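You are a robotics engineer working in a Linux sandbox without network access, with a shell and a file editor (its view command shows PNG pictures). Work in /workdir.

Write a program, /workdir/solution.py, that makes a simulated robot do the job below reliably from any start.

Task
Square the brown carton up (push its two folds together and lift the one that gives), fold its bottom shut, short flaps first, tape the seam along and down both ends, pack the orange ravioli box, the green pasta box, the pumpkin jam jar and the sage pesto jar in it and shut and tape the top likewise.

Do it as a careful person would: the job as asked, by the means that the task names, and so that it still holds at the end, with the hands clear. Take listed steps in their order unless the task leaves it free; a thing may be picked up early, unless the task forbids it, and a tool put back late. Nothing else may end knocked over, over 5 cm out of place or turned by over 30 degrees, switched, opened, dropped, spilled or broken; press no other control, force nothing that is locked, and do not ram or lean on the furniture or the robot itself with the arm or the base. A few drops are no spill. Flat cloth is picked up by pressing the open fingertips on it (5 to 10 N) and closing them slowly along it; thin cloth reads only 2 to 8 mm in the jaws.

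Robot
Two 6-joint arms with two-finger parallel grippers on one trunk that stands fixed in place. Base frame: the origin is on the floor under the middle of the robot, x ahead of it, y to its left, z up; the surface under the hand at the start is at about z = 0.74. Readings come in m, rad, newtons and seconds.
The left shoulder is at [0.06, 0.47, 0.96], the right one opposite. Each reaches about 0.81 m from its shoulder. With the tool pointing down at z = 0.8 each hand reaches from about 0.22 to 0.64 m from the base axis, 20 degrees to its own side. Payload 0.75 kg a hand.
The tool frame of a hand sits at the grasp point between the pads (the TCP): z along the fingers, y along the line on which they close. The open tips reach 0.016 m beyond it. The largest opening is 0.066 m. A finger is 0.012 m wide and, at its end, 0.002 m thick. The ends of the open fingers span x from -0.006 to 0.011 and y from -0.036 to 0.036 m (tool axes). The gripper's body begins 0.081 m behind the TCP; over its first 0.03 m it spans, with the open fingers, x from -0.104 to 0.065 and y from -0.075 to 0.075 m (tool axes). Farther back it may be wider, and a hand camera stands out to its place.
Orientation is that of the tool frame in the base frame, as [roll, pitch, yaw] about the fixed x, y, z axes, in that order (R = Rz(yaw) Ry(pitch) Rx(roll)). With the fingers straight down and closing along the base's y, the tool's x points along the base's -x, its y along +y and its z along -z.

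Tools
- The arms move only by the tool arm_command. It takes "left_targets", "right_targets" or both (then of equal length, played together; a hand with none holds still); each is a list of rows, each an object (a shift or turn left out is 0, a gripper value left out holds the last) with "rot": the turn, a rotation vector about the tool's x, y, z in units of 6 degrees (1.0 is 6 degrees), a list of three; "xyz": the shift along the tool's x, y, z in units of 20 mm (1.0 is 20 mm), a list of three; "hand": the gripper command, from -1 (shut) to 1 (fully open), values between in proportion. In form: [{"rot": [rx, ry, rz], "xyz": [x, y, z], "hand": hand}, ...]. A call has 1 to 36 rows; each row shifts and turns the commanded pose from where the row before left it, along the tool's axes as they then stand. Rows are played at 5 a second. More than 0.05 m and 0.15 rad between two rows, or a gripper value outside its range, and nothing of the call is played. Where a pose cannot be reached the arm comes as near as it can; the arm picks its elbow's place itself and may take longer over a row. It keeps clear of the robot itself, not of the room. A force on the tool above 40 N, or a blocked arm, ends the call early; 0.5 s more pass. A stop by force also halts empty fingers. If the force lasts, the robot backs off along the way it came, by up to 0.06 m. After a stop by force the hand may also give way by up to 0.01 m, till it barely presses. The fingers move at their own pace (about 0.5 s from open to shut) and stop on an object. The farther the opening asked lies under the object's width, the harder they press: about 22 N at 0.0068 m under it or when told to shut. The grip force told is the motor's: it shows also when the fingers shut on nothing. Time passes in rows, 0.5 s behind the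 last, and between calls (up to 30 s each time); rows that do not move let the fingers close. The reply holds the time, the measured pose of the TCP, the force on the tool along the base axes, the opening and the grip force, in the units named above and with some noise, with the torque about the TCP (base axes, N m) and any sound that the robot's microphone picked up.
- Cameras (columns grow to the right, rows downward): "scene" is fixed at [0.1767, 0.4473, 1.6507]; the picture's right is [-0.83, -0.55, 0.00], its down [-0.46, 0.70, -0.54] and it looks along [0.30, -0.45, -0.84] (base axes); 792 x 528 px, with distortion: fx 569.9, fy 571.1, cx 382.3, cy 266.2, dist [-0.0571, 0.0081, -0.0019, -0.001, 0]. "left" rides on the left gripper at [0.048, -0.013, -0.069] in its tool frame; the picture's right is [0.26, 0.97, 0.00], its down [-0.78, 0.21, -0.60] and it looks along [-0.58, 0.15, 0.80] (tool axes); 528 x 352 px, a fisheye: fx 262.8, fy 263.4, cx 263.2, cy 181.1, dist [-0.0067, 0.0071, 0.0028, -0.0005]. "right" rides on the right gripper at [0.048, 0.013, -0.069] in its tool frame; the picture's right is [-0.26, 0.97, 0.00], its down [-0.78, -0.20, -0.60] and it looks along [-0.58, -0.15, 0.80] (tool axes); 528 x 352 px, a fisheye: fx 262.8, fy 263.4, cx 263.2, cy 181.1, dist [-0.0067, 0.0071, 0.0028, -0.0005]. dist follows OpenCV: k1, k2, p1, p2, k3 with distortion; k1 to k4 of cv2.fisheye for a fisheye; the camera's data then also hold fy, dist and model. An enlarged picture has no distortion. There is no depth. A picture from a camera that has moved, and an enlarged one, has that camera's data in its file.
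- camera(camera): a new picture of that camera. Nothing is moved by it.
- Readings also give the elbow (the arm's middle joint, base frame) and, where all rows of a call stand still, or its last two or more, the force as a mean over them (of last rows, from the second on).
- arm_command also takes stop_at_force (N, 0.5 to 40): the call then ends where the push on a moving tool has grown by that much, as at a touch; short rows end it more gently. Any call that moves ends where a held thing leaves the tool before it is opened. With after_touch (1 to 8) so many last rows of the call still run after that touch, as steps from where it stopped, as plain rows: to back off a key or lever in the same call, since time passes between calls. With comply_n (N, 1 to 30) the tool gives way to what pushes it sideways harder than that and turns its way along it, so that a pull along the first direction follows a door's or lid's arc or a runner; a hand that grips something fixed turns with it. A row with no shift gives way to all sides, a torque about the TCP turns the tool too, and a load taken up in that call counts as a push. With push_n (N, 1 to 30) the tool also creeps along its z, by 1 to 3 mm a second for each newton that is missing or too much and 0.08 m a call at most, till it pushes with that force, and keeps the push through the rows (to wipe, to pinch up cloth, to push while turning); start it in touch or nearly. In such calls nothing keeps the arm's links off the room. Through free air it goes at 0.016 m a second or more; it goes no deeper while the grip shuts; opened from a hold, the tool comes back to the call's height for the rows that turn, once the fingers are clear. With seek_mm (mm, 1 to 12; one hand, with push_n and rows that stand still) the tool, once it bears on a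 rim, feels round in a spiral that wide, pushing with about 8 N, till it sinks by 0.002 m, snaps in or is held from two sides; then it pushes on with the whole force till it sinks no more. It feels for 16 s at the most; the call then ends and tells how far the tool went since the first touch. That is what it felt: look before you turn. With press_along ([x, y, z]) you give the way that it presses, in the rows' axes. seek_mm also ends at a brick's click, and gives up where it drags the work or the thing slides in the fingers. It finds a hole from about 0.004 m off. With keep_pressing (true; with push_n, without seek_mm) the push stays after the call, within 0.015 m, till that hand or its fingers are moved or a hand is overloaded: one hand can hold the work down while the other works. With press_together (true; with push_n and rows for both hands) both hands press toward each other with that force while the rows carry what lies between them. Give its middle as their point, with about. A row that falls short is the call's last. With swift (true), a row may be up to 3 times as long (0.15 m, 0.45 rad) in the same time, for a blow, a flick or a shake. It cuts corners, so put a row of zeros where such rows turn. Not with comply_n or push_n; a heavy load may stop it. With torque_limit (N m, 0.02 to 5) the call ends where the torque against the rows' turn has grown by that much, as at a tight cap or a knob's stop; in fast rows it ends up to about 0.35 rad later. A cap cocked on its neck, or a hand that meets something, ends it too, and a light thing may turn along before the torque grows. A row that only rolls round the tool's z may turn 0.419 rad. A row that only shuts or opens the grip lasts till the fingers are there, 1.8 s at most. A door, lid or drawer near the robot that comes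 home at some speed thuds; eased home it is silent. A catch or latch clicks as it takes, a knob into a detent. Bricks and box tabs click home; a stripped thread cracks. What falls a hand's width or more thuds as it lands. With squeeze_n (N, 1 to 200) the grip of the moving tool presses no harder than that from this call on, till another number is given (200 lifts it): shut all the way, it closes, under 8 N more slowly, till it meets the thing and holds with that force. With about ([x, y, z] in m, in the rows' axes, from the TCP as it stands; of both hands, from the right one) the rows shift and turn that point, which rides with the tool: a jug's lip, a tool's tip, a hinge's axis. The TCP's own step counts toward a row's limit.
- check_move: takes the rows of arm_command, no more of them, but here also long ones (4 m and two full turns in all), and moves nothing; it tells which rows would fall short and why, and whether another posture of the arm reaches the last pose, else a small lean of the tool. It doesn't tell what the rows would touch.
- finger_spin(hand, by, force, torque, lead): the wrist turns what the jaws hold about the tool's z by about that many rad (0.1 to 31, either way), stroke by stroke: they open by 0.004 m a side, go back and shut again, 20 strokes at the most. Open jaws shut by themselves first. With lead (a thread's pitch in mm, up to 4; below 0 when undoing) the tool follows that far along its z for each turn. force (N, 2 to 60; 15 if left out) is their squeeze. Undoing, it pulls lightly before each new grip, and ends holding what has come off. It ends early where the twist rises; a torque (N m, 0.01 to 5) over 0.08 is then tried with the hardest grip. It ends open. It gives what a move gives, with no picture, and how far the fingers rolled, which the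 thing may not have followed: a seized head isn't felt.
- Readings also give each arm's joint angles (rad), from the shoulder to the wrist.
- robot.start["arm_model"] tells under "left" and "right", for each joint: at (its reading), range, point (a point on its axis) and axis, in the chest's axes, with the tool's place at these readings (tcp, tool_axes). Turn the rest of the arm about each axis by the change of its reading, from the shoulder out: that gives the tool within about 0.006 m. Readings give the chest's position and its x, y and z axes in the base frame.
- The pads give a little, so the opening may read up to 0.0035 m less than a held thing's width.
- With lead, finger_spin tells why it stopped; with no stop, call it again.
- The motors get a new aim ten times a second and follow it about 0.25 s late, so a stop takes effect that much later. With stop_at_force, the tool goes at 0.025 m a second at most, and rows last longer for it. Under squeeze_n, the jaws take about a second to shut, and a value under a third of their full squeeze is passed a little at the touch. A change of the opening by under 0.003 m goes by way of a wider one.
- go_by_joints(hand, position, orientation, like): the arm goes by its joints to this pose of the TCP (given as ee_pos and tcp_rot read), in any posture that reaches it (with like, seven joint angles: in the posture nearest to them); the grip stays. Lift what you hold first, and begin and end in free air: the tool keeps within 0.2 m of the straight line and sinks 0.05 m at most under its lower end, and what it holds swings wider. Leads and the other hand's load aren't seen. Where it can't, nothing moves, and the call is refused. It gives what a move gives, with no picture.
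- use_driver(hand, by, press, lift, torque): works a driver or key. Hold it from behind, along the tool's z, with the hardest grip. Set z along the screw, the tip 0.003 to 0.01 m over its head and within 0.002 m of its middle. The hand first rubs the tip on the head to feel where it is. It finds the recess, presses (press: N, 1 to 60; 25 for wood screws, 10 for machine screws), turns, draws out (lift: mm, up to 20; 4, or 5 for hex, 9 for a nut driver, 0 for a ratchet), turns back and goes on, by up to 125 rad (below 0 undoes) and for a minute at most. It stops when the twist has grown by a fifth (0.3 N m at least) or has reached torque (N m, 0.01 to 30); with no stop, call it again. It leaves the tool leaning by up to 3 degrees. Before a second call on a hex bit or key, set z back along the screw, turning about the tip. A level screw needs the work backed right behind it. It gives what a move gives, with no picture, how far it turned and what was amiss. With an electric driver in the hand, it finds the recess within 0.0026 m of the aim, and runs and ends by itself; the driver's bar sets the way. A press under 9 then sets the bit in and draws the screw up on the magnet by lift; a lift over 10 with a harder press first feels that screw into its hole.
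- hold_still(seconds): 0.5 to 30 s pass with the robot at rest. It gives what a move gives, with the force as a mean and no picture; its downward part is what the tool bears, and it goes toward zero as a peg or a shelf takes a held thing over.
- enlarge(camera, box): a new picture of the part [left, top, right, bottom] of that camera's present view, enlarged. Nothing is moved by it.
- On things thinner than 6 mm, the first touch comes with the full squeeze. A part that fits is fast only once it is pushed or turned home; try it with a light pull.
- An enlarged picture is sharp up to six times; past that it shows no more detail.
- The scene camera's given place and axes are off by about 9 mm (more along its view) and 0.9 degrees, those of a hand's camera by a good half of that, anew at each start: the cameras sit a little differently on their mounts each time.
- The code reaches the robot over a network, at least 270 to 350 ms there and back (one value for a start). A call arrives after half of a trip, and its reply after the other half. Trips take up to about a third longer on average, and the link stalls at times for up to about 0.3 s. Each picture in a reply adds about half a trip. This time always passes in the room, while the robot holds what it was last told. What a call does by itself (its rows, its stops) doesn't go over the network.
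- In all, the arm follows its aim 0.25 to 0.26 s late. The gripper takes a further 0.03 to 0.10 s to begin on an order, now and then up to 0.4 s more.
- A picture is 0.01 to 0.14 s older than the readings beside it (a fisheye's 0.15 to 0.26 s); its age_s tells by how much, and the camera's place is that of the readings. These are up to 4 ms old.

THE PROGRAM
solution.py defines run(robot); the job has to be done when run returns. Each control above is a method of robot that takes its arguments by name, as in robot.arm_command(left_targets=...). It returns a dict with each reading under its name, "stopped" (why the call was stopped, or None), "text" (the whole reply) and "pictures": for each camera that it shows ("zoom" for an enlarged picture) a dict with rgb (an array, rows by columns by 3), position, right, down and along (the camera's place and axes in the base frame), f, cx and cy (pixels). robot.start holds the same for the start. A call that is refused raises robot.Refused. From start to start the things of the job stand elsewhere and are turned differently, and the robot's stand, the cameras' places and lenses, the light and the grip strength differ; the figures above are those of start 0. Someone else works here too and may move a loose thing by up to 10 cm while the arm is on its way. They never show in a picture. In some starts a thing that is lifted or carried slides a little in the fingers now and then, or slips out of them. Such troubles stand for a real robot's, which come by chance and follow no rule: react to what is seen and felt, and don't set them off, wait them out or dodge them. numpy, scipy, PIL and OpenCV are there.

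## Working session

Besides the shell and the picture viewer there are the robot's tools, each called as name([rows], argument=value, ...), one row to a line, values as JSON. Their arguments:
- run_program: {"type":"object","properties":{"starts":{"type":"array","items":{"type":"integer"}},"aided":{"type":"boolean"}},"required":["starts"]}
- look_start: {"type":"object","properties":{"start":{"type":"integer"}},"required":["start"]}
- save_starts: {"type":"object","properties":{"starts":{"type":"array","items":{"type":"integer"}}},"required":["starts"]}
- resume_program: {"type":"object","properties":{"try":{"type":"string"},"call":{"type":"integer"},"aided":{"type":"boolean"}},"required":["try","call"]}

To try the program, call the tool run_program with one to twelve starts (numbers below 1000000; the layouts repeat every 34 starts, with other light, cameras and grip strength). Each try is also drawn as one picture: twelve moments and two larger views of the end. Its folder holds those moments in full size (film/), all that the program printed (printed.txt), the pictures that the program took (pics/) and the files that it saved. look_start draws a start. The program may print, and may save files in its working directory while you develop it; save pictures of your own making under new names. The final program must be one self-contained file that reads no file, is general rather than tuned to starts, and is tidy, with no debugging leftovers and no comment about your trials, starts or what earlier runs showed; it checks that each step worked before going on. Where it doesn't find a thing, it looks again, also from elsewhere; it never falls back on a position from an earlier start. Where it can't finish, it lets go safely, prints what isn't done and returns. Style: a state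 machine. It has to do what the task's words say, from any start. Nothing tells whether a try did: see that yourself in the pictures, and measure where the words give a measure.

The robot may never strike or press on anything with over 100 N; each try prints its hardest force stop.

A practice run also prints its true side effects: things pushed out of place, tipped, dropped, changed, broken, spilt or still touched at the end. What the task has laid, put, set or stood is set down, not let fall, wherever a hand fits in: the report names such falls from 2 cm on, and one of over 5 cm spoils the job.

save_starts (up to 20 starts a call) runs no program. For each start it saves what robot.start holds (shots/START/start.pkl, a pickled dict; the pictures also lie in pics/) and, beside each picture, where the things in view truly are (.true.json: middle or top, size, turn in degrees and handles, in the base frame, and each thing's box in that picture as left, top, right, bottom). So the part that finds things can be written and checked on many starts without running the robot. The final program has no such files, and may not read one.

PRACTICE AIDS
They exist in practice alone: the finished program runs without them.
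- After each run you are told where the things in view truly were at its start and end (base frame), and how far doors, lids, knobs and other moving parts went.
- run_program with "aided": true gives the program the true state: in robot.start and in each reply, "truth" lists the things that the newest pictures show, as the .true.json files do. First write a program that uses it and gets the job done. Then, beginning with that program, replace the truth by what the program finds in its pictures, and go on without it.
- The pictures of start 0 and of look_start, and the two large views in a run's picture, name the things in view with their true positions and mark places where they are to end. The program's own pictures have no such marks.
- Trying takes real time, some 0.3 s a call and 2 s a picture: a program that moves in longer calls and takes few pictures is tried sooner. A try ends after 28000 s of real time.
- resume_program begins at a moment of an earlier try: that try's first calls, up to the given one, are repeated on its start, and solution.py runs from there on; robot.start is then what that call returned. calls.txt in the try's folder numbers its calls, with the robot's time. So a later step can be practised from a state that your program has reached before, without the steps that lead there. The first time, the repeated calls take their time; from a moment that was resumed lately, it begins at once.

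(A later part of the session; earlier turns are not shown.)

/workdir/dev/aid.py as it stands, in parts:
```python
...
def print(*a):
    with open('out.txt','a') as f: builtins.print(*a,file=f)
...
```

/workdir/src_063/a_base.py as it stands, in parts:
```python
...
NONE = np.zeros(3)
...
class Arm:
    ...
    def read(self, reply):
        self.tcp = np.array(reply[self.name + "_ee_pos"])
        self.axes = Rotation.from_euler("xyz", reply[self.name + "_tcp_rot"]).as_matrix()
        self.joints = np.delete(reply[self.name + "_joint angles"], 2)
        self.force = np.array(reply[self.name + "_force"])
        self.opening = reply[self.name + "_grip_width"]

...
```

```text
truly, parts that move: brown carton left top flap turns from 90 (shut) to 0 (open) degrees: 0 at the start, 0 to 0 on the way, 0 at the end; brown carton front top flap turns from 90 (shut) to 0 (open) degrees: 0 at the start, -118.3 to 2.4 on the way, -69.4 at the end; brown carton left wall turns from 90 (shut) to 0 (open) degrees: 2 at the start, 2 to 135 on the way, 87.6 at the end; brown carton back top flap turns from 90 (shut) to 0 (open) degrees: 0 at the start, -5.7 to 3.6 on the way, -0.9 at the end; brown carton back wall turns from 90 (shut) to 0 (open) degrees: 178 at the start, 45 to 178 on the way, 92.4 at the end; brown carton left bottom flap turns from 90 (shut) to 0 (open) degrees: 0 at the start, 0 to 131.1 on the way, 89.7 at the end; brown carton front bottom flap turns from 90 (shut) to 0 (open) degrees: 0 at the start, -2.1 to 90.4 on the way, 85.8 at the end; brown carton right top flap turns from 90 (shut) to 0 (open) degrees: -0 at the start, -0 to 0.1 on the way, 0 at the end

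start 45: the program ran to its end; ended at 2612 s after 1518 calls; force stops 1, the hardest at 40 N; side effects: none; picture: runs/063_start45/film.png
truly, at the start (base frame, m): brown carton middle [0.425, -0.16, 0.742], turned -90.0 degrees; orange ravioli box middle [0.43, 0.151, 0.768], turned 95.0 degrees; brown carton inside top [0.38, -0.16, 0.818], turned -90.0 degrees; green pasta box middle [0.525, 0.159, 0.768], turned 95.0 degrees; pumpkin jam jar middle [0.634, 0.121, 0.772], turned 95.0 degrees; sage pesto jar middle [0.625, 0.216, 0.772], turned 95.0 degrees; brown carton left bottom flap middle [0.34, -0.125, 0.748], turned to 0.0 degrees (shut 90.0, open 0.0); brown carton front bottom flap middle [0.336, -0.16, 0.742], turned to 0.0 degrees (shut 90.0, open 0.0); brown carton left wall middle [0.425, -0.125, 0.748], turned to 2.0 degrees (shut 90.0, open 0.0); brown carton back bottom flap middle [0.336, -0.31, 0.751], turned to 0.0 degrees (shut 90.0, open 0.0); brown carton back wall middle [0.425, -0.31, 0.751], turned to 178.0 degrees (shut 90.0, open 0.0); brown carton left top flap middle [0.51, -0.125, 0.748], turned to 0.0 degrees (shut 90.0, open 0.0); brown carton front top flap middle [0.514, -0.16, 0.742], turned to 0.0 degrees (shut 90.0, open 0.0); brown carton back top flap middle [0.514, -0.31, 0.751], turned to 0.0 degrees (shut 90.0, open 0.0)
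truly, at the end (base frame, m): brown carton middle [0.422, -0.075, 0.792], turned -48.0 degrees; brown carton back top flap middle [0.332, -0.147, 0.843], turned to 90.0 degrees (shut 90.0, open 0.0); brown carton back wall middle [0.303, -0.172, 0.792], turned to 88.0 degrees (shut 90.0, open 0.0); red tape gun middle [0.451, -0.545, 0.769], turned 4.0 degrees; brown carton front top flap middle [0.393, -0.1, 0.843], turned to 90.3 degrees (shut 90.0, open 0.0); brown carton left top flap middle [0.312, -0.069, 0.839], turned to 90.0 degrees (shut 90.0, open 0.0)
truly, parts that move: brown carton left bottom flap turns from 90 (shut) to 0 (open) degrees: 0 at the start, 0 to 135.9 on the way, 89.7 at the end; brown carton front bottom flap turns from 90 (shut) to 0 (open) degrees: 0 at the start, -2.2 to 90.3 on the way, 90 at the end; brown carton left wall turns from 90 (shut) to 0 (open) degrees: 2 at the start, 2 to 135 on the way, 92 at the end; brown carton back bottom flap turns from 90 (shut) to 0 (open) degrees: 0 at the start, -5.8 to 90.8 on the way, 90 at the end; brown carton back wall turns from 90 (shut) to 0 (open) degrees: 178 at the start, 45 to 178 on the way, 88 at the end; brown carton left top flap turns from 90 (shut) to 0 (open) degrees: 0 at the start, 0 to 132.1 on the way, 90 at the end; brown carton front top flap turns from 90 (shut) to 0 (open) degrees: 0 at the start, -106.1 to 90.6 on the way, 90.3 at the end; brown carton back top flap turns from 90 (shut) to 0 (open) degrees: 0 at the start, -3.4 to 90.3 on the way, 90 at the end

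start 49: the program ran to its end; ended at 3496 s after 1787 calls; force stops 0; side effects: none; picture: runs/063_start49/film.png
truly, at the start (base frame, m): brown carton middle [0.458, -0.022, 0.742], turned -71.0 degrees; orange ravioli box middle [0.433, 0.393, 0.768], turned -17.0 degrees; brown carton inside top [0.416, -0.037, 0.818], turned -71.0 degrees; green pasta box middle [0.406, 0.302, 0.768], turned -17.0 degrees; pumpkin jam jar middle [0.329, 0.216, 0.772], turned -17.0 degrees; sage pesto jar middle [0.421, 0.188, 0.772], turned -17.0 degrees; brown carton left bottom flap middle [0.366, -0.016, 0.748], turned to 0.0 degrees (shut 90.0, open 0.0); brown carton front bottom flap middle [0.374, -0.051, 0.742], turned to 0.0 degrees (shut 90.0, open 0.0); brown carton left wall middle [0.447, 0.011, 0.748], turned to 2.0 degrees (shut 90.0, open 0.0); brown carton back bottom flap middle [0.423, -0.193, 0.751], turned to 0.0 degrees (shut 90.0, open 0.0); brown carton back wall middle [0.507, -0.164, 0.751], turned to 178.0 degrees (shut 90.0, open 0.0); brown carton left top flap middle [0.527, 0.039, 0.748], turned to 0.0 degrees (shut 90.0, open 0.0); brown carton front top flap middle [0.542, 0.007, 0.742], turned to 0.0 degrees (shut 90.0, open 0.0); gift board middle [0.403, 0.293, 0.744], turned -17.0 degrees; brown carton back top flap middle [0.591, -0.135, 0.751], turned to 0.0 degrees (shut 90.0, open 0.0); red tape gun middle [0.447, -0.393, 0.769], turned 1.0 degrees
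truly, at the end (base frame, m): brown carton middle [0.427, -0.152, 0.792], turned -58.0 degrees; orange ravioli box middle [0.316, -0.13, 0.768], turned 31.0 degrees; green pasta box middle [0.417, -0.26, 0.768], turned 35.0 degrees; pumpkin jam jar middle [0.398, -0.185, 0.767], turned 48.0 degrees; sage pesto jar middle [0.339, -0.224, 0.768], turned 51.0 degrees; brown carton left top flap middle [0.304, -0.101, 0.878], turned to 0.0 degrees (shut 90.0, open 0.0); brown carton back top flap middle [0.301, -0.238, 0.882], turned to 0.7 degrees (shut 90.0, open 0.0); brown carton right top flap middle [0.424, -0.29, 0.878], turned to -0.0 degrees (shut 90.0, open 0.0); brown carton left wall middle [0.304, -0.101, 0.793], turned to 87.8 degrees (shut 90.0, open 0.0); brown carton front top flap middle [0.457, -0.133, 0.857], turned to -67.9 degrees (shut 90.0, open 0.0); brown carton back wall middle [0.3, -0.239, 0.793], turned to 92.2 degrees (shut 90.0, open 0.0); brown carton right wall middle [0.423, -0.29, 0.793], turned to 87.8 degrees (shut 90.0, open 0.0); brown carton left bottom flap middle [0.325, -0.133, 0.746], turned to 89.7 degrees (shut 90.0, open 0.0); brown carton back bottom flap middle [0.332, -0.219, 0.742], turned to 89.6 degrees (shut 90.0, open 0.0); brown carton right bottom flap middle [0.402, -0.259, 0.746], turned to 89.7 degrees (shut 90.0, open 0.0); brown carton front bottom flap middle [0.394, -0.173, 0.742], turned to 89.6 degrees (shut 90.0, open 0.0)
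truly, parts that move: brown carton left bottom flap turns from 90 (shut) to 0 (open) degrees: 0 at the start, 0 to 129.8 on the way, 89.7 at the end; brown carton front bottom flap turns from 90 (shut) to 0 (open) degrees: 0 at the start, -2.1 to 90.3 on the way, 89.6 at the end; brown carton left wall turns from 90 (shut) to 0 (open) degrees: 2 at the start, 2 to 135 on the way, 87.8 at the end; brown carton back bottom flap turns from 90 (shut) to 0 (open) degrees: 0 at the start, -5.7 to 90.6 on the way, 89.6 at the end; brown carton back wall turns from 90 (shut) to 0 (open) degrees: 178 at the start, 45 to 178 on the way, 92.2 at the end; brown carton left top flap turns from 90 (shut) to 0 (open) degrees: 0 at the start, 0 to 0 on the way, 0 at the end; brown carton front top flap turns from 90 (shut) to 0 (open) degrees: 0 at the start, -118 to 3.5 on the way, -67.9 at the end; brown carton back top flap turns from 90 (shut) to 0 (open) degrees: 0 at the start, -1.5 to 3.2 on the way, 0.7 at the end

start 51: the program ran to its end; ended at 2740 s after 1546 calls; force stops 0; side effects: pc carton back top is still touched; pc carton front top is still touched; pc gun is still touched; picture: runs/063_start51/film.png
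truly, at the start (base frame, m): brown carton middle [0.475, -0.108, 0.742], turned -87.0 degrees; orange ravioli box middle [0.672, 0.171, 0.768], turned -104.0 degrees; brown carton inside top [0.43, -0.11, 0.818], turned -87.0 degrees; green pasta box middle [0.58, 0.194, 0.768], turned -104.0 degrees; pumpkin jam jar middle [0.49, 0.267, 0.772], turned -104.0 degrees; sage pesto jar middle [0.467, 0.173, 0.772], turned -104.0 degrees; brown carton front bottom flap middle [0.386, -0.112, 0.742], turned to 0.0 degrees (shut 90.0, open 0.0); brown carton left bottom flap middle [0.389, -0.077, 0.748], turned to 0.0 degrees (shut 90.0, open 0.0); brown carton back bottom flap middle [0.393, -0.262, 0.751], turned to 0.0 degrees (shut 90.0, open 0.0); brown carton left wall middle [0.473, -0.073, 0.748], turned to 2.0 degrees (shut 90.0, open 0.0); brown carton back wall middle [0.482, -0.258, 0.751], turned to 178.0 degrees (shut 90.0, open 0.0); brown carton right bottom flap middle [0.399, -0.297, 0.744], turned to -0.0 degrees (shut 90.0, open 0.0); brown carton left top flap middle [0.558, -0.069, 0.748], turned to 0.0 degrees (shut 90.0, open 0.0); brown carton front top flap middle [0.564, -0.104, 0.742], turned to 0.0 degrees (shut 90.0, open 0.0); brown carton back top flap middle [0.571, -0.254, 0.751], turned to 0.0 degrees (shut 90.0, open 0.0); brown carton right top flap middle [0.569, -0.289, 0.744], turned to -0.0 degrees (shut 90.0, open 0.0)
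truly, at the end (base frame, m): brown carton middle [0.469, -0.109, 0.792], turned -55.0 degrees; brown carton left top flap middle [0.364, -0.093, 0.839], turned to 90.0 degrees (shut 90.0, open 0.0); brown carton left wall middle [0.342, -0.062, 0.792], turned to 89.5 degrees (shut 90.0, open 0.0); red tape gun middle [0.415, -0.181, 1.019], turned -36.0 degrees; brown carton front top flap middle [0.437, -0.13, 0.843], turned to 90.3 degrees (shut 90.0, open 0.0); brown carton back top flap middle [0.375, -0.176, 0.843], turned to 90.2 degrees (shut 90.0, open 0.0); brown carton back wall middle [0.344, -0.198, 0.792], turned to 90.5 degrees (shut 90.0, open 0.0); brown carton right top flap middle [0.448, -0.214, 0.839], turned to 90.0 degrees (shut 90.0, open 0.0); brown carton right wall middle [0.471, -0.245, 0.792], turned to 89.5 degrees (shut 90.0, open 0.0); gift board middle [0.571, 0.197, 0.744], turned -104.0 degrees; carton leaflet middle [0.778, -0.167, 0.873], turned -88.0 degrees
truly, parts that move: brown carton front bottom flap turns from 90 (shut) to 0 (open) degrees: 0 at the start, -2.1 to 90.4 on the way, 90.1 at the end; brown carton left bottom flap turns from 90 (shut) to 0 (open) degrees: 0 at the start, 0 to 136 on the way, 89.8 at the end; brown carton back bottom flap turns from 90 (shut) to 0 (open) degrees: 0 at the start, -7.6 to 90.6 on the way, 90.1 at the end; brown carton left wall turns from 90 (shut) to 0 (open) degrees: 2 at the start, 2 to 134.8 on the way, 89.5 at the end; brown carton back wall turns from 90 (shut) to 0 (open) degrees: 178 at the start, 45.2 to 178 on the way, 90.5 at the end; brown carton right bottom flap turns from 90 (shut) to 0 (open) degrees: -0 at the start, -0 to 134.2 on the way, 89.7 at the end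; brown carton left top flap turns from 90 (shut) to 0 (open) degrees: 0 at the start, 0 to 132.3 on the way, 90 at the end; brown carton front top flap turns from 90 (shut) to 0 (open) degrees: 0 at the start, -111.9 to 90.9 on the way, 90.3 at the end

start 53: the program ran to its end; ended at 2617 s after 1660 calls; force stops 2, the hardest at 40 N; side effects: pc carton back bottom is still touched; pc gun is still touched; picture: runs/063_start53/film.png
truly, at the start (base frame, m): brown carton middle [0.443, -0.213, 0.742], turned -115.0 degrees; orange ravioli box middle [0.523, 0.003, 0.768], turned -165.0 degrees; brown carton inside top [0.402, -0.194, 0.818], turned -115.0 degrees; green pasta box middle [0.499, 0.095, 0.768], turned -165.0 degrees; pumpkin jam jar middle [0.518, 0.209, 0.772], turned -165.0 degrees; sage pesto jar middle [0.425, 0.184, 0.772], turned -165.0 degrees; brown carton left bottom flap middle [0.38, -0.146, 0.748], turned to 0.0 degrees (shut 90.0, open 0.0); brown carton front bottom flap middle [0.362, -0.176, 0.742], turned to 0.0 degrees (shut 90.0, open 0.0); brown carton left wall middle [0.457, -0.181, 0.748], turned to 2.0 degrees (shut 90.0, open 0.0); gift board middle [0.496, 0.105, 0.744], turned -165.0 degrees; brown carton back bottom flap middle [0.299, -0.312, 0.751], turned to 0.0 degrees (shut 90.0, open 0.0); brown carton back wall middle [0.379, -0.349, 0.751], turned to 178.0 degrees (shut 90.0, open 0.0); brown carton right bottom flap middle [0.287, -0.345, 0.744], turned to -0.0 degrees (shut 90.0, open 0.0); brown carton left top flap middle [0.534, -0.217, 0.748], turned to 0.0 degrees (shut 90.0, open 0.0); brown carton front top flap middle [0.523, -0.251, 0.742], turned to 0.0 degrees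 (shut 90.0, open 0.0); brown carton right wall middle [0.364, -0.381, 0.744], turned to 2.0 degrees (shut 90.0, open 0.0)
truly, at the end (base frame, m): brown carton middle [0.312, -0.207, 0.866], turned -44.0 degrees; orange ravioli box middle [0.523, 0.006, 0.768], turned -165.0 degrees; brown carton inside top [0.365, -0.152, 0.911], turned -44.0 degrees; green pasta box middle [0.499, 0.098, 0.768], turned -165.0 degrees; pumpkin jam jar middle [0.519, 0.212, 0.772], turned -166.0 degrees; sage pesto jar middle [0.426, 0.188, 0.772], turned -165.0 degrees; brown carton back bottom flap middle [0.388, -0.12, 0.917], turned to 90.3 degrees (shut 90.0, open 0.0); brown carton left bottom flap middle [0.311, -0.098, 0.913], turned to 90.0 degrees (shut 90.0, open 0.0); brown carton back wall middle [0.414, -0.093, 0.866], turned to 87.7 degrees (shut 90.0, open 0.0); red tape gun middle [0.157, 0.009, 0.981], turned -29.0 degrees; brown carton front bottom flap middle [0.338, -0.18, 0.918], turned to 88.8 degrees (shut 90.0, open 0.0); brown carton left wall middle [0.283, -0.072, 0.866], turned to 92.3 degrees (shut 90.0, open 0.0); brown carton right bottom flap middle [0.415, -0.202, 0.913], turned to 90.0 degrees (shut 90.0, open 0.0); brown carton right wall middle [0.443, -0.228, 0.866], turned to 92.3 degrees (shut 90.0, open 0.0); brown carton left top flap middle [0.283, -0.072, 0.781], turned to 0.0 degrees (shut 90.0, open 0.0); brown carton front top flap middle [0.312, -0.208, 0.778], turned to -0.5 degrees (shut 90.0, open 0.0)
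truly, parts that move: brown carton left bottom flap turns from 90 (shut) to 0 (open) degrees: 0 at the start, 0 to 123.7 on the way, 90 at the end; brown carton front bottom flap turns from 90 (shut) to 0 (open) degrees: 0 at the start, -2 to 90.3 on the way, 88.8 at the end; brown carton left wall turns from 90 (shut) to 0 (open) degrees: 2 at the start, 2 to 135 on the way, 92.3 at the end; brown carton back bottom flap turns from 90 (shut) to 0 (open) degrees: 0 at the start, -8.5 to 90.7 on the way, 90.3 at the end; brown carton back wall turns from 90 (shut) to 0 (open) degrees: 178 at the start, 45 to 178 on the way, 87.7 at the end; brown carton right bottom flap turns from 90 (shut) to 0 (open) degrees: -0 at the start, -0 to 129.5 on the way, 90 at the end; brown carton left top flap turns from 90 (shut) to 0 (open) degrees: 0 at the start, 0 to 1.8 on the way, 0 at the end; brown carton front top flap turns from 90 (shut) to 0 (open) degrees: 0 at the start, -1.7 to 4.2 on the way, -0.5 at the end

start 55: the program ran to its end; ended at 2683 s after 1703 calls; force stops 2, the hardest at 58 N; side effects: none; picture: runs/063_start55/film.png
truly, at the start (base frame, m): brown carton middle [0.375, -0.138, 0.742], turned -84.0 degrees; orange ravioli box middle [0.41, 0.086, 0.768], turned 166.0 degrees; brown carton inside top [0.331, -0.143, 0.818], turned -84.0 degrees; green pasta box middle [0.434, 0.178, 0.768], turned 166.0 degrees; pumpkin jam jar middle [0.507, 0.267, 0.772], turned 166.0 degrees; sage pesto jar middle [0.414, 0.291, 0.772], turned 166.0 degrees; brown carton left bottom flap middle [0.287, -0.113, 0.748], turned to 0.0 degrees (shut 90.0, open 0.0); brown carton left wall middle [0.371, -0.103, 0.748], turned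 to 2.0 degrees (shut 90.0, open 0.0); brown carton front bottom flap middle [0.287, -0.148, 0.742], turned to 0.0 degrees (shut 90.0, open 0.0); gift board middle [0.437, 0.187, 0.744], turned 166.0 degrees; brown carton left top flap middle [0.456, -0.094, 0.748], turned to 0.0 degrees (shut 90.0, open 0.0); brown carton front top flap middle [0.463, -0.129, 0.742], turned to 0.0 degrees (shut 90.0, open 0.0); brown carton back bottom flap middle [0.303, -0.297, 0.751], turned to 0.0 degrees (shut 90.0, open 0.0); brown carton back wall middle [0.392, -0.287, 0.751], turned to 178.0 degrees (shut 90.0, open 0.0); brown carton back top flap middle [0.48, -0.278, 0.751], turned to 0.0 degrees (shut 90.0, open 0.0); red tape gun middle [0.421, -0.463, 0.769], turned 14.0 degrees
truly, at the end (base frame, m): brown carton middle [0.434, -0.221, 0.792], turned -80.0 degrees; orange ravioli box middle [0.342, -0.161, 0.767], turned -169.0 degrees; brown carton inside top [0.358, -0.235, 0.748], turned -80.0 degrees; green pasta box middle [0.368, -0.011, 0.76], turned 167.0 degrees; pumpkin jam jar middle [0.507, 0.267, 0.772], turned 166.0 degrees; sage pesto jar middle [0.414, 0.291, 0.772], turned 166.0 degrees; brown carton left wall middle [0.338, -0.121, 0.792], turned to 92.4 degrees (shut 90.0, open 0.0); brown carton left top flap middle [0.338, -0.121, 0.877], turned to -0.4 degrees (shut 90.0, open 0.0); brown carton left bottom flap middle [0.343, -0.159, 0.745], turned to 89.7 degrees (shut 90.0, open 0.0); gift board middle [0.437, 0.187, 0.744], turned 166.0 degrees; brown carton front bottom flap middle [0.396, -0.228, 0.742], turned to 90.0 degrees (shut 90.0, open 0.0); brown carton right top flap middle [0.378, -0.341, 0.877], turned to 0.0 degrees (shut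 90.0, open 0.0); brown carton front top flap middle [0.468, -0.215, 0.858], turned to -66.3 degrees (shut 90.0, open 0.0); brown carton back bottom flap middle [0.319, -0.235, 0.742], turned to 90.0 degrees (shut 90.0, open 0.0); brown carton back wall middle [0.282, -0.242, 0.792], turned to 87.6 degrees (shut 90.0, open 0.0); brown carton back top flap middle [0.281, -0.242, 0.881], turned to -1.1 degrees (shut 90.0, open 0.0)
truly, parts that move: brown carton left bottom flap turns from 90 (shut) to 0 (open) degrees: 0 at the start, 0 to 133.3 on the way, 89.7 at the end; brown carton left wall turns from 90 (shut) to 0 (open) degrees: 2 at the start, 2 to 135 on the way, 92.4 at the end; brown carton front bottom flap turns from 90 (shut) to 0 (open) degrees: 0 at the start, -2.4 to 90.3 on the way, 90 at the end; brown carton left top flap turns from 90 (shut) to 0 (open) degrees: 0 at the start, -0.4 to 0 on the way, -0.4 at the end; brown carton front top flap turns from 90 (shut) to 0 (open) degrees: 0 at the start, -113.4 to 7.9 on the way, -66.3 at the end; brown carton back bottom flap turns from 90 (shut) to 0 (open) degrees: 0 at the start, -7.1 to 91 on the way, 90 at the end; brown carton back wall turns from 90 (shut) to 0 (open) degrees: 178 at the start, 45 to 178 on the way, 87.6 at the end; brown carton back top flap turns from 90 (shut) to 0 (open) degrees: 0 at the start, -5.6 to 4.8 on the way, -1.1 at the end

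start 57: the program ran to its end; ended at 1639 s after 878 calls; force stops 0; side effects: none; picture: runs/063_start57/film.png
truly, at the start (base frame, m): brown carton middle [0.331, -0.264, 0.742], turned -72.0 degrees; orange ravioli box middle [0.318, 0.152, 0.768], turned 77.0 degrees; brown carton inside top [0.289, -0.278, 0.818], turned -72.0 degrees; green pasta box middle [0.411, 0.131, 0.768], turned 77.0 degrees; pumpkin jam jar middle [0.502, 0.06, 0.772], turned 77.0 degrees; sage pesto jar middle [0.524, 0.154, 0.772], turned 77.0 degrees; brown carton left top flap middle [0.401, -0.203, 0.748], turned to 0.0 degrees (shut 90.0, open 0.0); brown carton left wall middle [0.32, -0.23, 0.748], turned to 2.0 degrees (shut 90.0, open 0.0); brown carton front top flap middle [0.415, -0.235, 0.742], turned to 0.0 degrees (shut 90.0, open 0.0); brown carton left bottom flap middle [0.24, -0.257, 0.748], turned to 0.0 degrees (shut 90.0, open 0.0); gift board middle [0.42, 0.129, 0.744], turned 77.0 degrees; brown carton front bottom flap middle [0.247, -0.292, 0.742], turned to 0.0 degrees (shut 90.0, open 0.0); brown carton back top flap middle [0.463, -0.378, 0.751], turned to 0.0 degrees (shut 90.0, open 0.0); brown carton back wall middle [0.379, -0.406, 0.751], turned to 178.0 degrees (shut 90.0, open 0.0); brown carton back bottom flap middle [0.295, -0.434, 0.751], turned to 0.0 degrees (shut 90.0, open 0.0); carton leaflet middle [0.701, -0.276, 0.873], turned -108.0 degrees
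truly, at the end (base frame, m): brown carton middle [0.401, -0.115, 0.792], turned -47.0 degrees; brown carton back top flap middle [0.32, -0.198, 0.843], turned to 89.4 degrees (shut 90.0, open 0.0); brown carton back wall middle [0.292, -0.224, 0.792], turned to 92.4 degrees (shut 90.0, open 0.0); red tape gun middle [0.331, -0.603, 0.769], turned 9.0 degrees; brown carton front top flap middle [0.373, -0.141, 0.843], turned to 90.3 degrees (shut 90.0, open 0.0); brown carton left top flap middle [0.297, -0.115, 0.839], turned to 90.0 degrees (shut 90.0, open 0.0); brown carton left wall middle [0.27, -0.088, 0.792], turned to 87.6 degrees (shut 90.0, open 0.0)
truly, parts that move: brown carton left top flap turns from 90 (shut) to 0 (open) degrees: 0 at the start, 0 to 132 on the way, 90 at the end; brown carton left wall turns from 90 (shut) to 0 (open) degrees: 2 at the start, 2 to 135 on the way, 87.6 at the end; brown carton front top flap turns from 90 (shut) to 0 (open) degrees: 0 at the start, -107.5 to 90.5 on the way, 90.3 at the end; brown carton left bottom flap turns from 90 (shut) to 0 (open) degrees: 0 at the start, 0 to 132.8 on the way, 89.7 at the end; brown carton front bottom flap turns from 90 (shut) to 0 (open) degrees: 0 at the start, -1.9 to 90.3 on the way, 90 at the end; brown carton back top flap turns from 90 (shut) to 0 (open) degrees: 0 at the start, -2 to 90.3 on the way, 89.4 at the end; brown carton back wall turns from 90 (shut) to 0 (open) degrees: 178 at the start, 45 to 178 on the way, 92.4 at the end; brown carton back bottom flap turns from 90 (shut) to 0 (open) degrees: 0 at the start, -4.6 to 90.5 on the way, 90 at the end

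start 58: the program ran to its end; ended at 2064 s after 1169 calls; force stops 0; side effects: none; picture: runs/063_start58/film.png
truly, at the start (base frame, m): brown carton middle [0.453, -0.134, 0.742], turned -60.0 degrees; orange ravioli box middle [0.436, 0.112, 0.768], turned 100.0 degrees; brown carton inside top [0.414, -0.156, 0.818], turned -60.0 degrees; green pasta box middle [0.529, 0.128, 0.768], turned 100.0 degrees; pumpkin jam jar middle [0.641, 0.099, 0.772], turned 100.0 degrees; sage pesto jar middle [0.624, 0.194, 0.772], turned 100.0 degrees; gift board middle [0.539, 0.13, 0.744], turned 100.0 degrees; brown carton left bottom flap middle [0.362, -0.146, 0.748], turned to 0.0 degrees (shut 90.0, open 0.0); brown carton front bottom flap middle [0.376, -0.178, 0.742], turned to 0.0 degrees (shut 90.0, open 0.0); brown carton left wall middle [0.436, -0.104, 0.748], turned to 2.0 degrees (shut 90.0, open 0.0); brown carton left top flap middle [0.509, -0.062, 0.748], turned to 0.0 degrees (shut 90.0, open 0.0); brown carton front top flap middle [0.53, -0.09, 0.742], turned to 0.0 degrees (shut 90.0, open 0.0); brown carton back bottom flap middle [0.45, -0.308, 0.751], turned to 0.0 degrees (shut 90.0, open 0.0); brown carton back wall middle [0.527, -0.264, 0.751], turned to 178.0 degrees (shut 90.0, open 0.0); brown carton right bottom flap middle [0.471, -0.337, 0.744], turned to -0.0 degrees (shut 90.0, open 0.0)
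truly, at the end (base frame, m): brown carton middle [0.453, -0.106, 0.792], turned -57.0 degrees; brown carton back top flap middle [0.36, -0.175, 0.843], turned to 89.7 degrees (shut 90.0, open 0.0); brown carton right top flap middle [0.43, -0.214, 0.839], turned to 89.7 degrees (shut 90.0, open 0.0); brown carton back wall middle [0.328, -0.196, 0.792], turned to 92.4 degrees (shut 90.0, open 0.0); brown carton right wall middle [0.452, -0.245, 0.792], turned to 87.6 degrees (shut 90.0, open 0.0); red tape gun middle [0.472, -0.518, 0.769], turned 14.0 degrees; brown carton front top flap middle [0.421, -0.127, 0.843], turned to 89.9 degrees (shut 90.0, open 0.0); brown carton left top flap middle [0.351, -0.089, 0.839], turned to 89.7 degrees (shut 90.0, open 0.0)
truly, parts that move: brown carton left bottom flap turns from 90 (shut) to 0 (open) degrees: 0 at the start, 0 to 134.5 on the way, 89.7 at the end; brown carton front bottom flap turns from 90 (shut) to 0 (open) degrees: 0 at the start, -2.3 to 90.4 on the way, 90 at the end; brown carton left wall turns from 90 (shut) to 0 (open) degrees: 2 at the start, 2 to 135 on the way, 87.6 at the end; brown carton left top flap turns from 90 (shut) to 0 (open) degrees: 0 at the start, 0 to 132.2 on the way, 89.7 at the end; brown carton front top flap turns from 90 (shut) to 0 (open) degrees: 0 at the start, -107.4 to 90.6 on the way, 89.9 at the end; brown carton back bottom flap turns from 90 (shut) to 0 (open) degrees: 0 at the start, -9 to 90.7 on the way, 90 at the end; brown carton back wall turns from 90 (shut) to 0 (open) degrees: 178 at the start, 45 to 178 on the way, 92.4 at the end; brown carton right bottom flap turns from 90 (shut) to 0 (open) degrees: -0 at the start, -0 to 136.2 on the way, 89.7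 at the end

start 60: the program ran to its end; ended at 1247 s after 670 calls; force stops 0; side effects: pc gun is still touched; picture: runs/063_start60/film.png
truly, at the start (base frame, m): brown carton middle [0.344, -0.139, 0.742], turned -83.0 degrees; orange ravioli box middle [0.562, 0.16, 0.768], turned -82.0 degrees; brown carton inside top [0.299, -0.145, 0.818], turned -83.0 degrees; green pasta box middle [0.468, 0.147, 0.768], turned -82.0 degrees; pumpkin jam jar middle [0.357, 0.18, 0.772], turned -82.0 degrees; sage pesto jar middle [0.37, 0.085, 0.772], turned -82.0 degrees; brown carton left wall middle [0.34, -0.104, 0.748], turned to 2.0 degrees (shut 90.0, open 0.0); brown carton left bottom flap middle [0.255, -0.114, 0.748], turned to 0.0 degrees (shut 90.0, open 0.0); brown carton left top flap middle [0.424, -0.094, 0.748], turned to 0.0 degrees (shut 90.0, open 0.0); brown carton front bottom flap middle [0.256, -0.15, 0.742], turned to 0.0 degrees (shut 90.0, open 0.0); gift board middle [0.458, 0.145, 0.744], turned -82.0 degrees; brown carton front top flap middle [0.432, -0.129, 0.742], turned to 0.0 degrees (shut 90.0, open 0.0); brown carton back wall middle [0.361, -0.288, 0.751], turned to 178.0 degrees (shut 90.0, open 0.0); brown carton back bottom flap middle [0.273, -0.299, 0.751], turned to 0.0 degrees (shut 90.0, open 0.0); brown carton back top flap middle [0.45, -0.278, 0.751], turned to 0.0 degrees (shut 90.0, open 0.0); carton leaflet middle [0.729, -0.236, 0.873], turned -87.0 degrees
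truly, at the end (base frame, m): brown carton middle [0.292, -0.206, 0.866], turned -48.0 degrees; orange ravioli box middle [0.562, 0.16, 0.768], turned -82.0 degrees; brown carton inside top [0.349, -0.155, 0.911], turned -48.0 degrees; green pasta box middle [0.468, 0.147, 0.768], turned -82.0 degrees; pumpkin jam jar middle [0.357, 0.18, 0.772], turned -82.0 degrees; sage pesto jar middle [0.366, 0.111, 0.772], turned -82.0 degrees; brown carton front bottom flap middle [0.32, -0.181, 0.918], turned to 89.4 degrees (shut 90.0, open 0.0); brown carton right bottom flap middle [0.395, -0.208, 0.913], turned to 90.0 degrees (shut 90.0, open 0.0); red tape gun middle [0.324, -0.538, 0.8], turned 23.0 degrees; brown carton right wall middle [0.422, -0.235, 0.866], turned to 92.3 degrees (shut 90.0, open 0.0); brown carton back bottom flap middle [0.373, -0.124, 0.917], turned to 90.3 degrees (shut 90.0, open 0.0); brown carton left bottom flap middle [0.298, -0.097, 0.913], turned to 90.0 degrees (shut 90.0, open 0.0); brown carton front top flap middle [0.293, -0.206, 0.778], turned to 1.5 degrees (shut 90.0, open 0.0); brown carton back wall middle [0.401, -0.099, 0.866], turned to 87.7 degrees (shut 90.0, open 0.0); brown carton left wall middle [0.271, -0.07, 0.866], turned to 92.3 degrees (shut 90.0, open 0.0)
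truly, parts that move: brown carton left wall turns from 90 (shut) to 0 (open) degrees: 2 at the start, 2 to 135 on the way, 92.3 at the end; brown carton left bottom flap turns from 90 (shut) to 0 (open) degrees: 0 at the start, 0 to 124.4 on the way, 90 at the end; brown carton left top flap turns from 90 (shut) to 0 (open) degrees: 0 at the start, 0 to 0 on the way, -0 at the end; brown carton front bottom flap turns from 90 (shut) to 0 (open) degrees: 0 at the start, -2.2 to 90.3 on the way, 89.4 at the end; brown carton front top flap turns from 90 (shut) to 0 (open) degrees: 0 at the start, -2.4 to 3.8 on the way, 1.5 at the end; brown carton back wall turns from 90 (shut) to 0 (open) degrees: 178 at the start, 45 to 178 on the way, 87.7 at the end; brown carton back bottom flap turns from 90 (shut) to 0 (open) degrees: 0 at the start, -5.2 to 90.8 on the way, 90.3 at the end; brown carton back top flap turns from 90 (shut) to 0 (open) degrees: 0 at the start, -2 to 4 on the way, -0.8 at the end

start 64: the program ran to its end; ended at 2205 s after 1258 calls; force stops 0; side effects: none; picture: runs/063_start64/film.png
truly, at the start (base frame, m): brown carton middle [0.455, -0.104, 0.742], turned -124.0 degrees; orange ravioli box middle [0.312, 0.244, 0.768], turned 70.0 degrees; brown carton inside top [0.418, -0.079, 0.818], turned -124.0 degrees; green pasta box middle [0.402, 0.211, 0.768], turned 70.0 degrees; pumpkin jam jar middle [0.484, 0.131, 0.772], turned 70.0 degrees; sage pesto jar middle [0.517, 0.221, 0.772], turned 70.0 degrees; gift board middle [0.411, 0.208, 0.744], turned 70.0 degrees; brown carton back bottom flap middle [0.298, -0.18, 0.751], turned to 0.0 degrees (shut 90.0, open 0.0); brown carton front bottom flap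 middle [0.381, -0.055, 0.742], turned to 0.0 degrees (shut 90.0, open 0.0); brown carton left bottom flap middle [0.404, -0.028, 0.748], turned to 0.0 degrees (shut 90.0, open 0.0); brown carton right bottom flap middle [0.282, -0.211, 0.744], turned to -0.0 degrees (shut 90.0, open 0.0); brown carton back wall middle [0.372, -0.229, 0.751], turned to 178.0 degrees (shut 90.0, open 0.0); brown carton left wall middle [0.474, -0.075, 0.748], turned to 2.0 degrees (shut 90.0, open 0.0); brown carton back top flap middle [0.446, -0.278, 0.751], turned to 0.0 degrees (shut 90.0, open 0.0); brown carton left top flap middle [0.545, -0.122, 0.748], turned to 0.0 degrees (shut 90.0, open 0.0); brown carton front top flap middle [0.529, -0.153, 0.742], turned to 0.0 degrees (shut 90.0, open 0.0)
truly, at the end (base frame, m): brown carton middle [0.442, -0.094, 0.792], turned -44.0 degrees; brown carton back top flap middle [0.358, -0.173, 0.843], turned to 89.4 degrees (shut 90.0, open 0.0); brown carton back wall middle [0.332, -0.201, 0.792], turned to 88.0 degrees (shut 90.0, open 0.0); red tape gun middle [0.425, -0.535, 0.769], turned -19.0 degrees; brown carton right wall middle [0.468, -0.225, 0.792], turned to 92.0 degrees (shut 90.0, open 0.0); brown carton left top flap middle [0.333, -0.097, 0.839], turned to 90.0 degrees (shut 90.0, open 0.0); brown carton front top flap middle [0.415, -0.121, 0.843], turned to 90.3 degrees (shut 90.0, open 0.0); gift board middle [0.411, 0.208, 0.744], turned 70.0 degrees; brown carton left wall middle [0.306, -0.07, 0.792], turned to 92.0 degrees (shut 90.0, open 0.0)
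truly, parts that move: brown carton back bottom flap turns from 90 (shut) to 0 (open) degrees: 0 at the start, -7.7 to 90.7 on the way, 90 at the end; brown carton front bottom flap turns from 90 (shut) to 0 (open) degrees: 0 at the start, -2.1 to 90.3 on the way, 90 at the end; brown carton left bottom flap turns from 90 (shut) to 0 (open) degrees: 0 at the start, 0 to 134.4 on the way, 89.7 at the end; brown carton right bottom flap turns from 90 (shut) to 0 (open) degrees: -0 at the start, -0 to 130.8 on the way, 89.7 at the end; brown carton back wall turns from 90 (shut) to 0 (open) degrees: 178 at the start, 45 to 178 on the way, 88 at the end; brown carton left wall turns from 90 (shut) to 0 (open) degrees: 2 at the start, 2 to 135 on the way, 92 at the end; brown carton back top flap turns from 90 (shut) to 0 (open) degrees: 0 at the start, -1.2 to 90.3 on the way, 89.4 at the end; brown carton left top flap turns from 90 (shut) to 0 (open) degrees: 0 at the start, 0 to 132.1 on the way, 90 at the end
```

```bash
cd /workdir; for d in runs/063*; do echo "--- $d: $(grep -E '^(Done|Not done|TIMEOUT|CRASH)' $d/out.txt | cut -c1-200)"; grep -E '^[a-z_]+: ' $d/out.txt | uniq -c | cut -c1-110 | head -14; done
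```

```text
--- runs/063_start35: Not done: its bottom is not shut and taped; the orange ravioli box is not packed; the green pasta box is not packed; the pumpkin jam jar is not packed; the sage pesto jar is not packed; its top is not
      1 fold_short_flap: something is in a hand's way
     15 recover: something is in a hand's way
--- runs/063_start40: Not done: its top is not shut and taped; the tape on the bottom has gaps; the tape on the bottom has gaps
      1 fold_short_flap: a short flap jams
      1 fold_short_flap: something is in a hand's way
      6 fold_short_flap: a short flap jams
      1 fold_short_flap: no success with the short flaps
--- runs/063_start44: Not done: the green pasta box is not packed; the pumpkin jam jar is not packed; the sage pesto jar is not packed; its top is not shut and taped
      6 bring_near: something is in a hand's way
      1 next_good: no success with the green pasta box
--- runs/063_start45: Done.
      1 fetch_gun: the tape gun is not held right
      1 pack: the orange ravioli box slipped out
      1 tape_start: no tape sticks to the first end wall
--- runs/063_start49: TIMEOUT
     10 line_up: the carton does not line up
--- runs/063_start51: TIMEOUT
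      1 pack: the green pasta box slipped out
      1 pack: the sage pesto jar slipped out
--- runs/063_start53: TIMEOUT
      1 tape_start: no tape sticks to the first end wall
      1 fold_far_flap: the far flap is not shut
      1 tape_start: no tape sticks to the flaps
--- runs/063_start55: TIMEOUT
      1 tape_start: no tape sticks to the first end wall
      1 tape_start: no tape sticks to the flaps
      1 line_up: the carton does not line up
--- runs/063_start57: Done.
--- runs/063_start58: Done.
      2 fetch_gun: the tape gun is not held right
--- runs/063_start60: Not done: the orange ravioli box is not packed; the green pasta box is not packed; the pumpkin jam jar is not packed; the sage pesto jar is not packed; its top is not shut and taped; the tape gun is n
      1 fetch_gun: the tape gun is not held right
      3 straighten_gun: the tape gun is not to be seen
      1 straighten_gun: no success with laying the tape gun back
--- runs/063_start64: Done.
```

```bash
cd /workdir && python3 - <<'E'
import glob,re
ab=dict(survey='sv',draw_near='dn',square_up='SQ',review='r',stand_up='SU',line_up='LU',fold_short_flap='sh',fold_far_flap='far',fold_near_flap='near',hold_flaps='hf',hold_seam='hs',fetch_gun='G',tape_start='T1',hold_beside='hb',tape_end='T2',cut='c',return_gun='RG',turn_over='TURN',spread_flap='sp',next_good='ng',bring_near='bn',pack='PK',recover='REC',straighten_gun='SG',finish='fin',report='rep')
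for d in sorted(glob.glob('runs/063*')):
    s=''
    for m in re.finditer(r'== (\w+) > (\w+) \[(\d+)\] (\d+)s',open(d+'/out.txt').read()):
        a=ab[m.group(1)]
        if a in('r','c','hb','ng'): continue
        s+=a+(f'[{m.group(3)}]' if a in('SQ','TURN','RG','REC','LU','PK') else '')+' '
    print(d[9:],s)
E
```

```text
start35 sv dn SQ[51] SU LU[80] sh sh sh sh sh sh REC[168] REC[173] REC[178] REC[183] REC[188] REC[193] REC[198] REC[203] REC[208] REC[213] REC[218] REC[223] REC[228] REC[233] REC[238] rep 
start40 sv dn SQ[48] dn SQ[97] SU LU[164] sh sh sh far near hf G T1 T2 RG[619] LU[639] hs G T1 T2 RG[743] LU[763] hs G T1 T2 RG[875] LU[882] hs G T1 T2 RG[1005] TURN[1040] TURN[1073] sp bn PK[1134] bn PK[1186] bn bn PK[1249] bn PK[1294] LU[1323] sh REC[1339] LU[1368] sh REC[1377] LU[1404] sh REC[1421] LU[1424] sh REC[1439] LU[1442] sh REC[1457] LU[1460] sh REC[1475] LU[1491] sh REC[1506] LU[1509] sh REC[1524] LU[1527] sh REC[1531] rep 
start44 sv dn SQ[66] SU LU[106] sh sh sh far near hf G T1 T2 RG[537] LU[557] hs G T1 T2 RG[748] TURN[783] sp PK[825] bn PK[868] PK[887] bn REC[901] bn REC[916] bn REC[930] bn REC[946] bn REC[962] bn REC[979] REC[986] rep 
start45 sv dn SQ[61] SU LU[103] sh sh sh far near hf G T1 T2 RG[339] SG LU[378] hs G REC[399] SG LU[413] hs G T1 T2 RG[552] TURN[587] sp bn PK[646] REC[652] PK[678] bn PK[721] bn PK[772] bn PK[818] LU[834] sh sh sh far near hf G T1 REC[1138] RG[1152] LU[1156] sh far near hf G T1 T2 RG[1390] SG LU[1420] hs G T1 T2 RG[1510] fin rep 
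start49 sv dn SQ[65] SU LU[112] sh sh sh far near hf G T1 T2 RG[364] TURN[399] sp bn PK[456] bn PK[502] bn PK[546] bn PK[586] LU[707] REC[711] LU[827] REC[831] LU[943] REC[947] LU[1067] REC[1071] LU[1188] REC[1192] LU[1309] REC[1313] LU[1429] REC[1433] LU[1544] REC[1548] LU[1666] REC[1670] LU[1787] 
start51 sv dn SQ[64] dn SQ[99] SU LU[143] sh sh sh far near hf G T1 T2 RG[469] LU[489] hs G T1 T2 RG[691] LU[711] hs G T1 T2 RG[856] LU[876] hs G T1 T2 RG[1022] TURN[1057] sp bn bn bn bn bn bn PK[1176] bn PK[1221] REC[1227] PK[1251] bn PK[1294] bn PK[1336] REC[1342] PK[1366] LU[1383] sh sh sh far near hf G T1 
start53 sv dn SQ[62] dn SQ[108] SU LU[183] sh sh sh far near hf G T1 REC[475] RG[490] LU[506] sh far REC[527] LU[530] sh far near hf G T1 REC[842] RG[857] LU[861] sh far near hf G T1 T2 RG[1450] LU[1469] hs G T1 T2 
start55 sv dn SQ[57] SU LU[100] sh sh sh far near hf G T1 REC[399] RG[414] LU[431] sh far near hf G T1 REC[728] RG[743] SG LU[822] sh far near hf G T1 T2 RG[1247] SG LU[1394] REC[1398] LU[1439] hs G T1 T2 RG[1589] TURN[1624] sp bn PK[1682] bn 
start57 sv dn SQ[65] SU LU[106] sh sh sh far near hf G T1 T2 RG[347] TURN[382] sp bn PK[441] bn PK[481] bn PK[521] bn PK[561] LU[589] sh sh sh far near hf G T1 T2 RG[870] fin rep 
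start58 sv dn SQ[65] SU LU[109] sh sh sh far near hf G REC[201] SG LU[232] sh far near hf G REC[289] SG LU[337] sh far near hf G T1 T2 RG[670] TURN[704] sp bn PK[768] bn PK[811] bn PK[854] bn PK[901] LU[917] sh sh sh far near hf G T1 T2 RG[1161] fin rep 
start60 sv dn SQ[48] SU LU[88] sh sh sh far near hf G REC[177] SG LU[201] sh far near hf G T1 T2 RG[416] LU[435] hs G T1 T2 RG[507] LU[514] hs G T1 T2 RG[597] SG REC[617] SG REC[648] SG REC[665] SG REC[670] rep 
start64 sv dn SQ[45] dn SQ[90] SU LU[131] sh sh sh far near hf G T1 T2 RG[381] LU[401] hs G T1 T2 RG[498] LU[518] hs G T1 T2 RG[590] TURN[625] sp bn PK[679] bn PK[723] bn PK[766] bn PK[806] LU[823] sh sh sh far near hf G T1 T2 RG[1080] LU[1087] hs G T1 T2 RG[1250] fin rep 
```

```bash
cd /workdir && cat > dev/tp.py <<'E'
# tp.py RUN... : compact taping story
import sys,glob,re
for a in sys.argv[1:]:
  for d in sorted(glob.glob(f'/workdir/runs/{a}*')):
    print('---',d.split('/')[-1]); s=''
    for l in open(d+'/out.txt'):
        l=' '.join(l.split()).replace('[ ','[')
        if m:=re.match(r'\[(\d+)\] gun up (\d+)',l): s+=f'\n[{m[1]}] up{m[2]} '
        elif m:=re.match(r'\[\d+\] lead \[(.*?)\]',l): s+='L('+m[1].replace(' ',',')+') '
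        elif 'roller NONE' in l: s+='L? '
        elif m:=re.match(r'\[\d+\] \[(-?\d+), (-?\d+), (-?\d+)\] (\d)((?:SNAP)*) (-?\d+) (-?\d+)',l):
            s+=(f'w{m[2]}' if abs(int(m[1]))>120 else m[1])+(f':{m[6]}' if m[4]=='1' else 'x')+(f'a{m[7]}' if m[7]!='0' else '')+'S'*(len(m[5])//4)+' '
        elif m:=re.match(r'\[\d+\] bare \[(.*?)\]',l): s+='BARE['+m[1]+'] '
        elif m:=re.match(r'(tape_\w+|fetch_gun): (.*)',l): s+='!'+m[2][:22]+' '
        elif l.startswith('== turn_over'): s+='TURN '
    print(s.strip())
E
python3 dev/tp.py 063_start40 063_start44 063_start45 063_start49 063_start51 063_start57 063_start58 063_start60 063_start64
```

```text
--- 063_start40
[255] up22 L(13,0,3) w-42:-3 w-25:0 w-9x L(8,0,0) -94:-7S -68:-10S L(11,0,0) -42:1S -16:-5S L(14,0,4) 12:-8S 40:1S 68:1S 92:-2S 112:-11S w-4xS w-4xa15S w-4xa-15S w-21xS w-21xa15S w-21xa-15SS w-38xSS w-38xa15SS w-38xa-15SS BARE[128 146] 
[657] up22 L(-2,0,8) L(-1,0,-1) L(-3,0,-1) L(-6,0,0) 112:10 w-4:-19 w-21:-19 w-38x BARE[128 146] 
[782] up22 L(3,0,8) L(2,0,0) L(0,0,-1) L(-9,0,0) 112:7 w-4:-22 w-21x w-38x BARE[128 146] 
[905] up22 L(-3,0,-2) L(-4,0,-3) L(-13,0,-2) 112:1 w-4:-28 w-21x w-38x BARE[128 146] TURN BARE[-146 -128 -100 -80 -60 -40 -20 0 20 40 60 80 100 128 146] TURN
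--- 063_start44
[191] up22 L(8,0,12) w-42:6 w-25:9 w-9:3 L(11,0,9) -94:-1S -68:2S L(10,0,8) -42:4S -16:1S L(10,0,11) 12:-11S 40:-2S 68:-14S 92:-8S 112xS w-4xS w-4xa15S w-4xa-15S w-21xS w-21xa15SS w-21xa-15SS w-38xSS w-38xa15SS w-38xa-15SS BARE[80 100 128 146] 
[575] up22 L? L? L(-10,0,0) L(-13,0,-2) L(-14,0,-3) 68x 68xa14 68:-20a-14 92x 112x w-4x w-4xa15 w-4xa-15 w-21:2 w-38:-13 BARE[] TURN
--- 063_start45
[187] up22 L(-9,0,6) w-42:0 w-25:0 w-9:0 L(-15,0,5) -94:-7 -68:-4 L(-13,0,2) -42:4 -16:1 L(-11,0,10) 12:-2 40:7 68:4 92:7 112:-8 w-4:-4 w-21:5 w-38:14 BARE[128 146] 
[393] up0 !the tape gun is not he BARE[128 146] 
[428] up22 L(5,0,2) L(8,0,-4) L(9,0,-4) L(9,0,-4) 112x 112xa14 112xa-14 w-4x w-4:-22a15 w-21:-19 w-38:-28 BARE[] TURN 
[929] up22 w-42x w-42xa15 w-42xa-15 w-25x w-25xa15 w-25xa-15 w-9x w-9xa15 w-9xa-15 !no tape sticks to the  
[1217] up22 L(-1,0,-4) w-42:-6 w-25:-6 w-9:-6 L(5,0,-5) -94:-1 -68:8 L(8,0,-6) -42:1 -16:7 L(0,0,3) 12:-8 40:-5 68:-2 92:-2 112:-5 w-4:-10 w-21:-7 w-38x BARE[128 146] 
[1440] up22 L(4,0,0) L(8,0,-2) L(8,0,-14) L(20,0,-2) 112:7 w-4:14 w-21:14 w-38:17 BARE[]
--- 063_start49
[202] up21 L? L? w-42:12 w-25:12 w-9:12 L(10,0,5) -94:8 -68x L(9,0,2) -42:1 -16:1 L(10,0,-1) 12:1 40:7 68:4 92x 112:-8 w-4:2 w-21:5 w-38:2 BARE[] TURN
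--- 063_start51
[234] up22 L(-8,0,0) w-42x w-42xa15 w-42xa-15 w-25:-15 w-9:-9 L(-15,0,13) -94:-22 -68:-13 L(-10,0,9) -42:-11 -16:-11 L(-4,0,0) 12:4 40:7 68:7 92:7 112:-8 w-4:8 w-21x w-38x BARE[146] 
[504] up22 L? L? L(-9,0,7) L(-7,0,8) L(-7,0,8) w-21x w-21xa15 w-21xa-15 w-38x w-38xa15 w-38xa-15 BARE[146] 
[726] up22 L? L(0,0,-2) L(0,0,-4) L(3,0,-2) L(4,0,-3) w-21x w-21xa15 w-21:-25a-15 w-38x BARE[146] 
[894] up22 L? L? L(1,0,-2) L(3,0,0) L(2,0,0) w-21x w-21xa15 w-21:-25a-15 w-38x BARE[] TURN 
[1476] up22 L(2,0,5) w-42:3 w-25:0 w-9:-3 L(5,0,-2) -94:5 -68:8 L(9,0,-2) -42:1 -16:7 L(8,0,-6)
--- 063_start57
[188] up22 L(4,0,-8) w-42:0 w-25x w-9:-6 L(7,0,6) -94:-4 -68:-7 L(2,0,-1) -42:-2 -16:7 L(11,0,3) 12:1 40:1 68:-2 92:-2 112:-14 w-4:5 w-21:11 w-38:8 BARE[] TURN 
[680] up22 L(11,0,-24) w-42:-24 w-25:-15S w-9:-6S L(16,0,-4) -94:2S -68:-4S L(16,0,-9) -42:1S -16:4S L(11,0,0) 12:-5S 40:-5S 68:-5S 92:-5S 112:-11S w-4xS w-4:-7a15S w-21:-7S w-38:-4S BARE[]
--- 063_start58
[195] up0 !the tape gun is not he 
[283] up0 !the tape gun is not he 
[389] up21 L? L? w-42x w-42xa15 w-42xa-15 w-25x w-25xa15 w-25xa-15 w-9:-15 L(-1,0,-7) -94x -68x L(20,0,4) -42x -16:7 L(28,0,-2) 12:7 40:13 68:7 92:7 112x w-4:-1 w-21:-1 w-38x BARE[] TURN 
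[1009] up22 L(3,0,-8) w-42:-3 w-25:-3 w-9:-3 L(0,0,-8) -94:2 -68:8 L(-4,0,-5) -42:-2 -16:4 L(-1,0,-9) 12:7 40:4 68:10 92:7 112:-2 w-4:2 w-21:2 w-38:2S BARE[]
--- 063_start60
[171] up0 !the tape gun is not he 
[254] up22 L(19,0,-1) w-42:-6 w-25:-6 w-9:-9 L(15,0,10) -94:-19 -68:-10 L(19,0,-5) -42:4 -16:4 L(15,0,3) 12:-2 40:-5 68:-2 92x 112x w-4:5S w-21:14S w-38:17S BARE[80] 
[451] up22 L(17,0,-1) L(2,0,-1) L(2,0,-1) L(11,0,-2) 68:7 92x BARE[60 80] 
[532] up22 L(6,0,-3) L(-2,0,-1) L(-2,0,-1) L(2,0,-1) 40:7 68:4 92x
--- 063_start64
[217] up22 L(11,0,5) w-42:-6 w-25:-3 w-9:-3 L(12,0,6) -94:-7 -68:-7 L(13,0,-1) -42:4 -16:1 L(13,0,1) 12:4 40:1 68:4 92:1 112:-8 w-4:-13 w-21:-4 w-38x BARE[128 146] 
[418] up22 L? L(4,0,4) L(1,0,9) L(2,0,8) L(1,0,8) 112:10 w-4:-4 w-21:5 w-38x BARE[146] 
[533] up22 L? L(5,0,4) L(4,0,0) L(4,0,-2) L(4,0,-2) w-21:14 w-38:8 BARE[] TURN 
[913] up22 L(-5,0,0) w-42:0 w-25:0 w-9:0 L(-4,0,4) -94:-7 -68:-7 L(-5,0,-2) -42:-5 -16:4 L(-4,0,0) 12:1 40:1 68:1 92:1 112:-5 w-4:-10 w-21:-1 w-38x BARE[128 146] 
[1106] up22 L? L(9,0,1) L(9,0,-4) L(9,0,-4) L(8,0,-4) 112:10 w-4x w-4xa15 w-4xa-15 w-21:-13 w-38:-13 BARE[]
```

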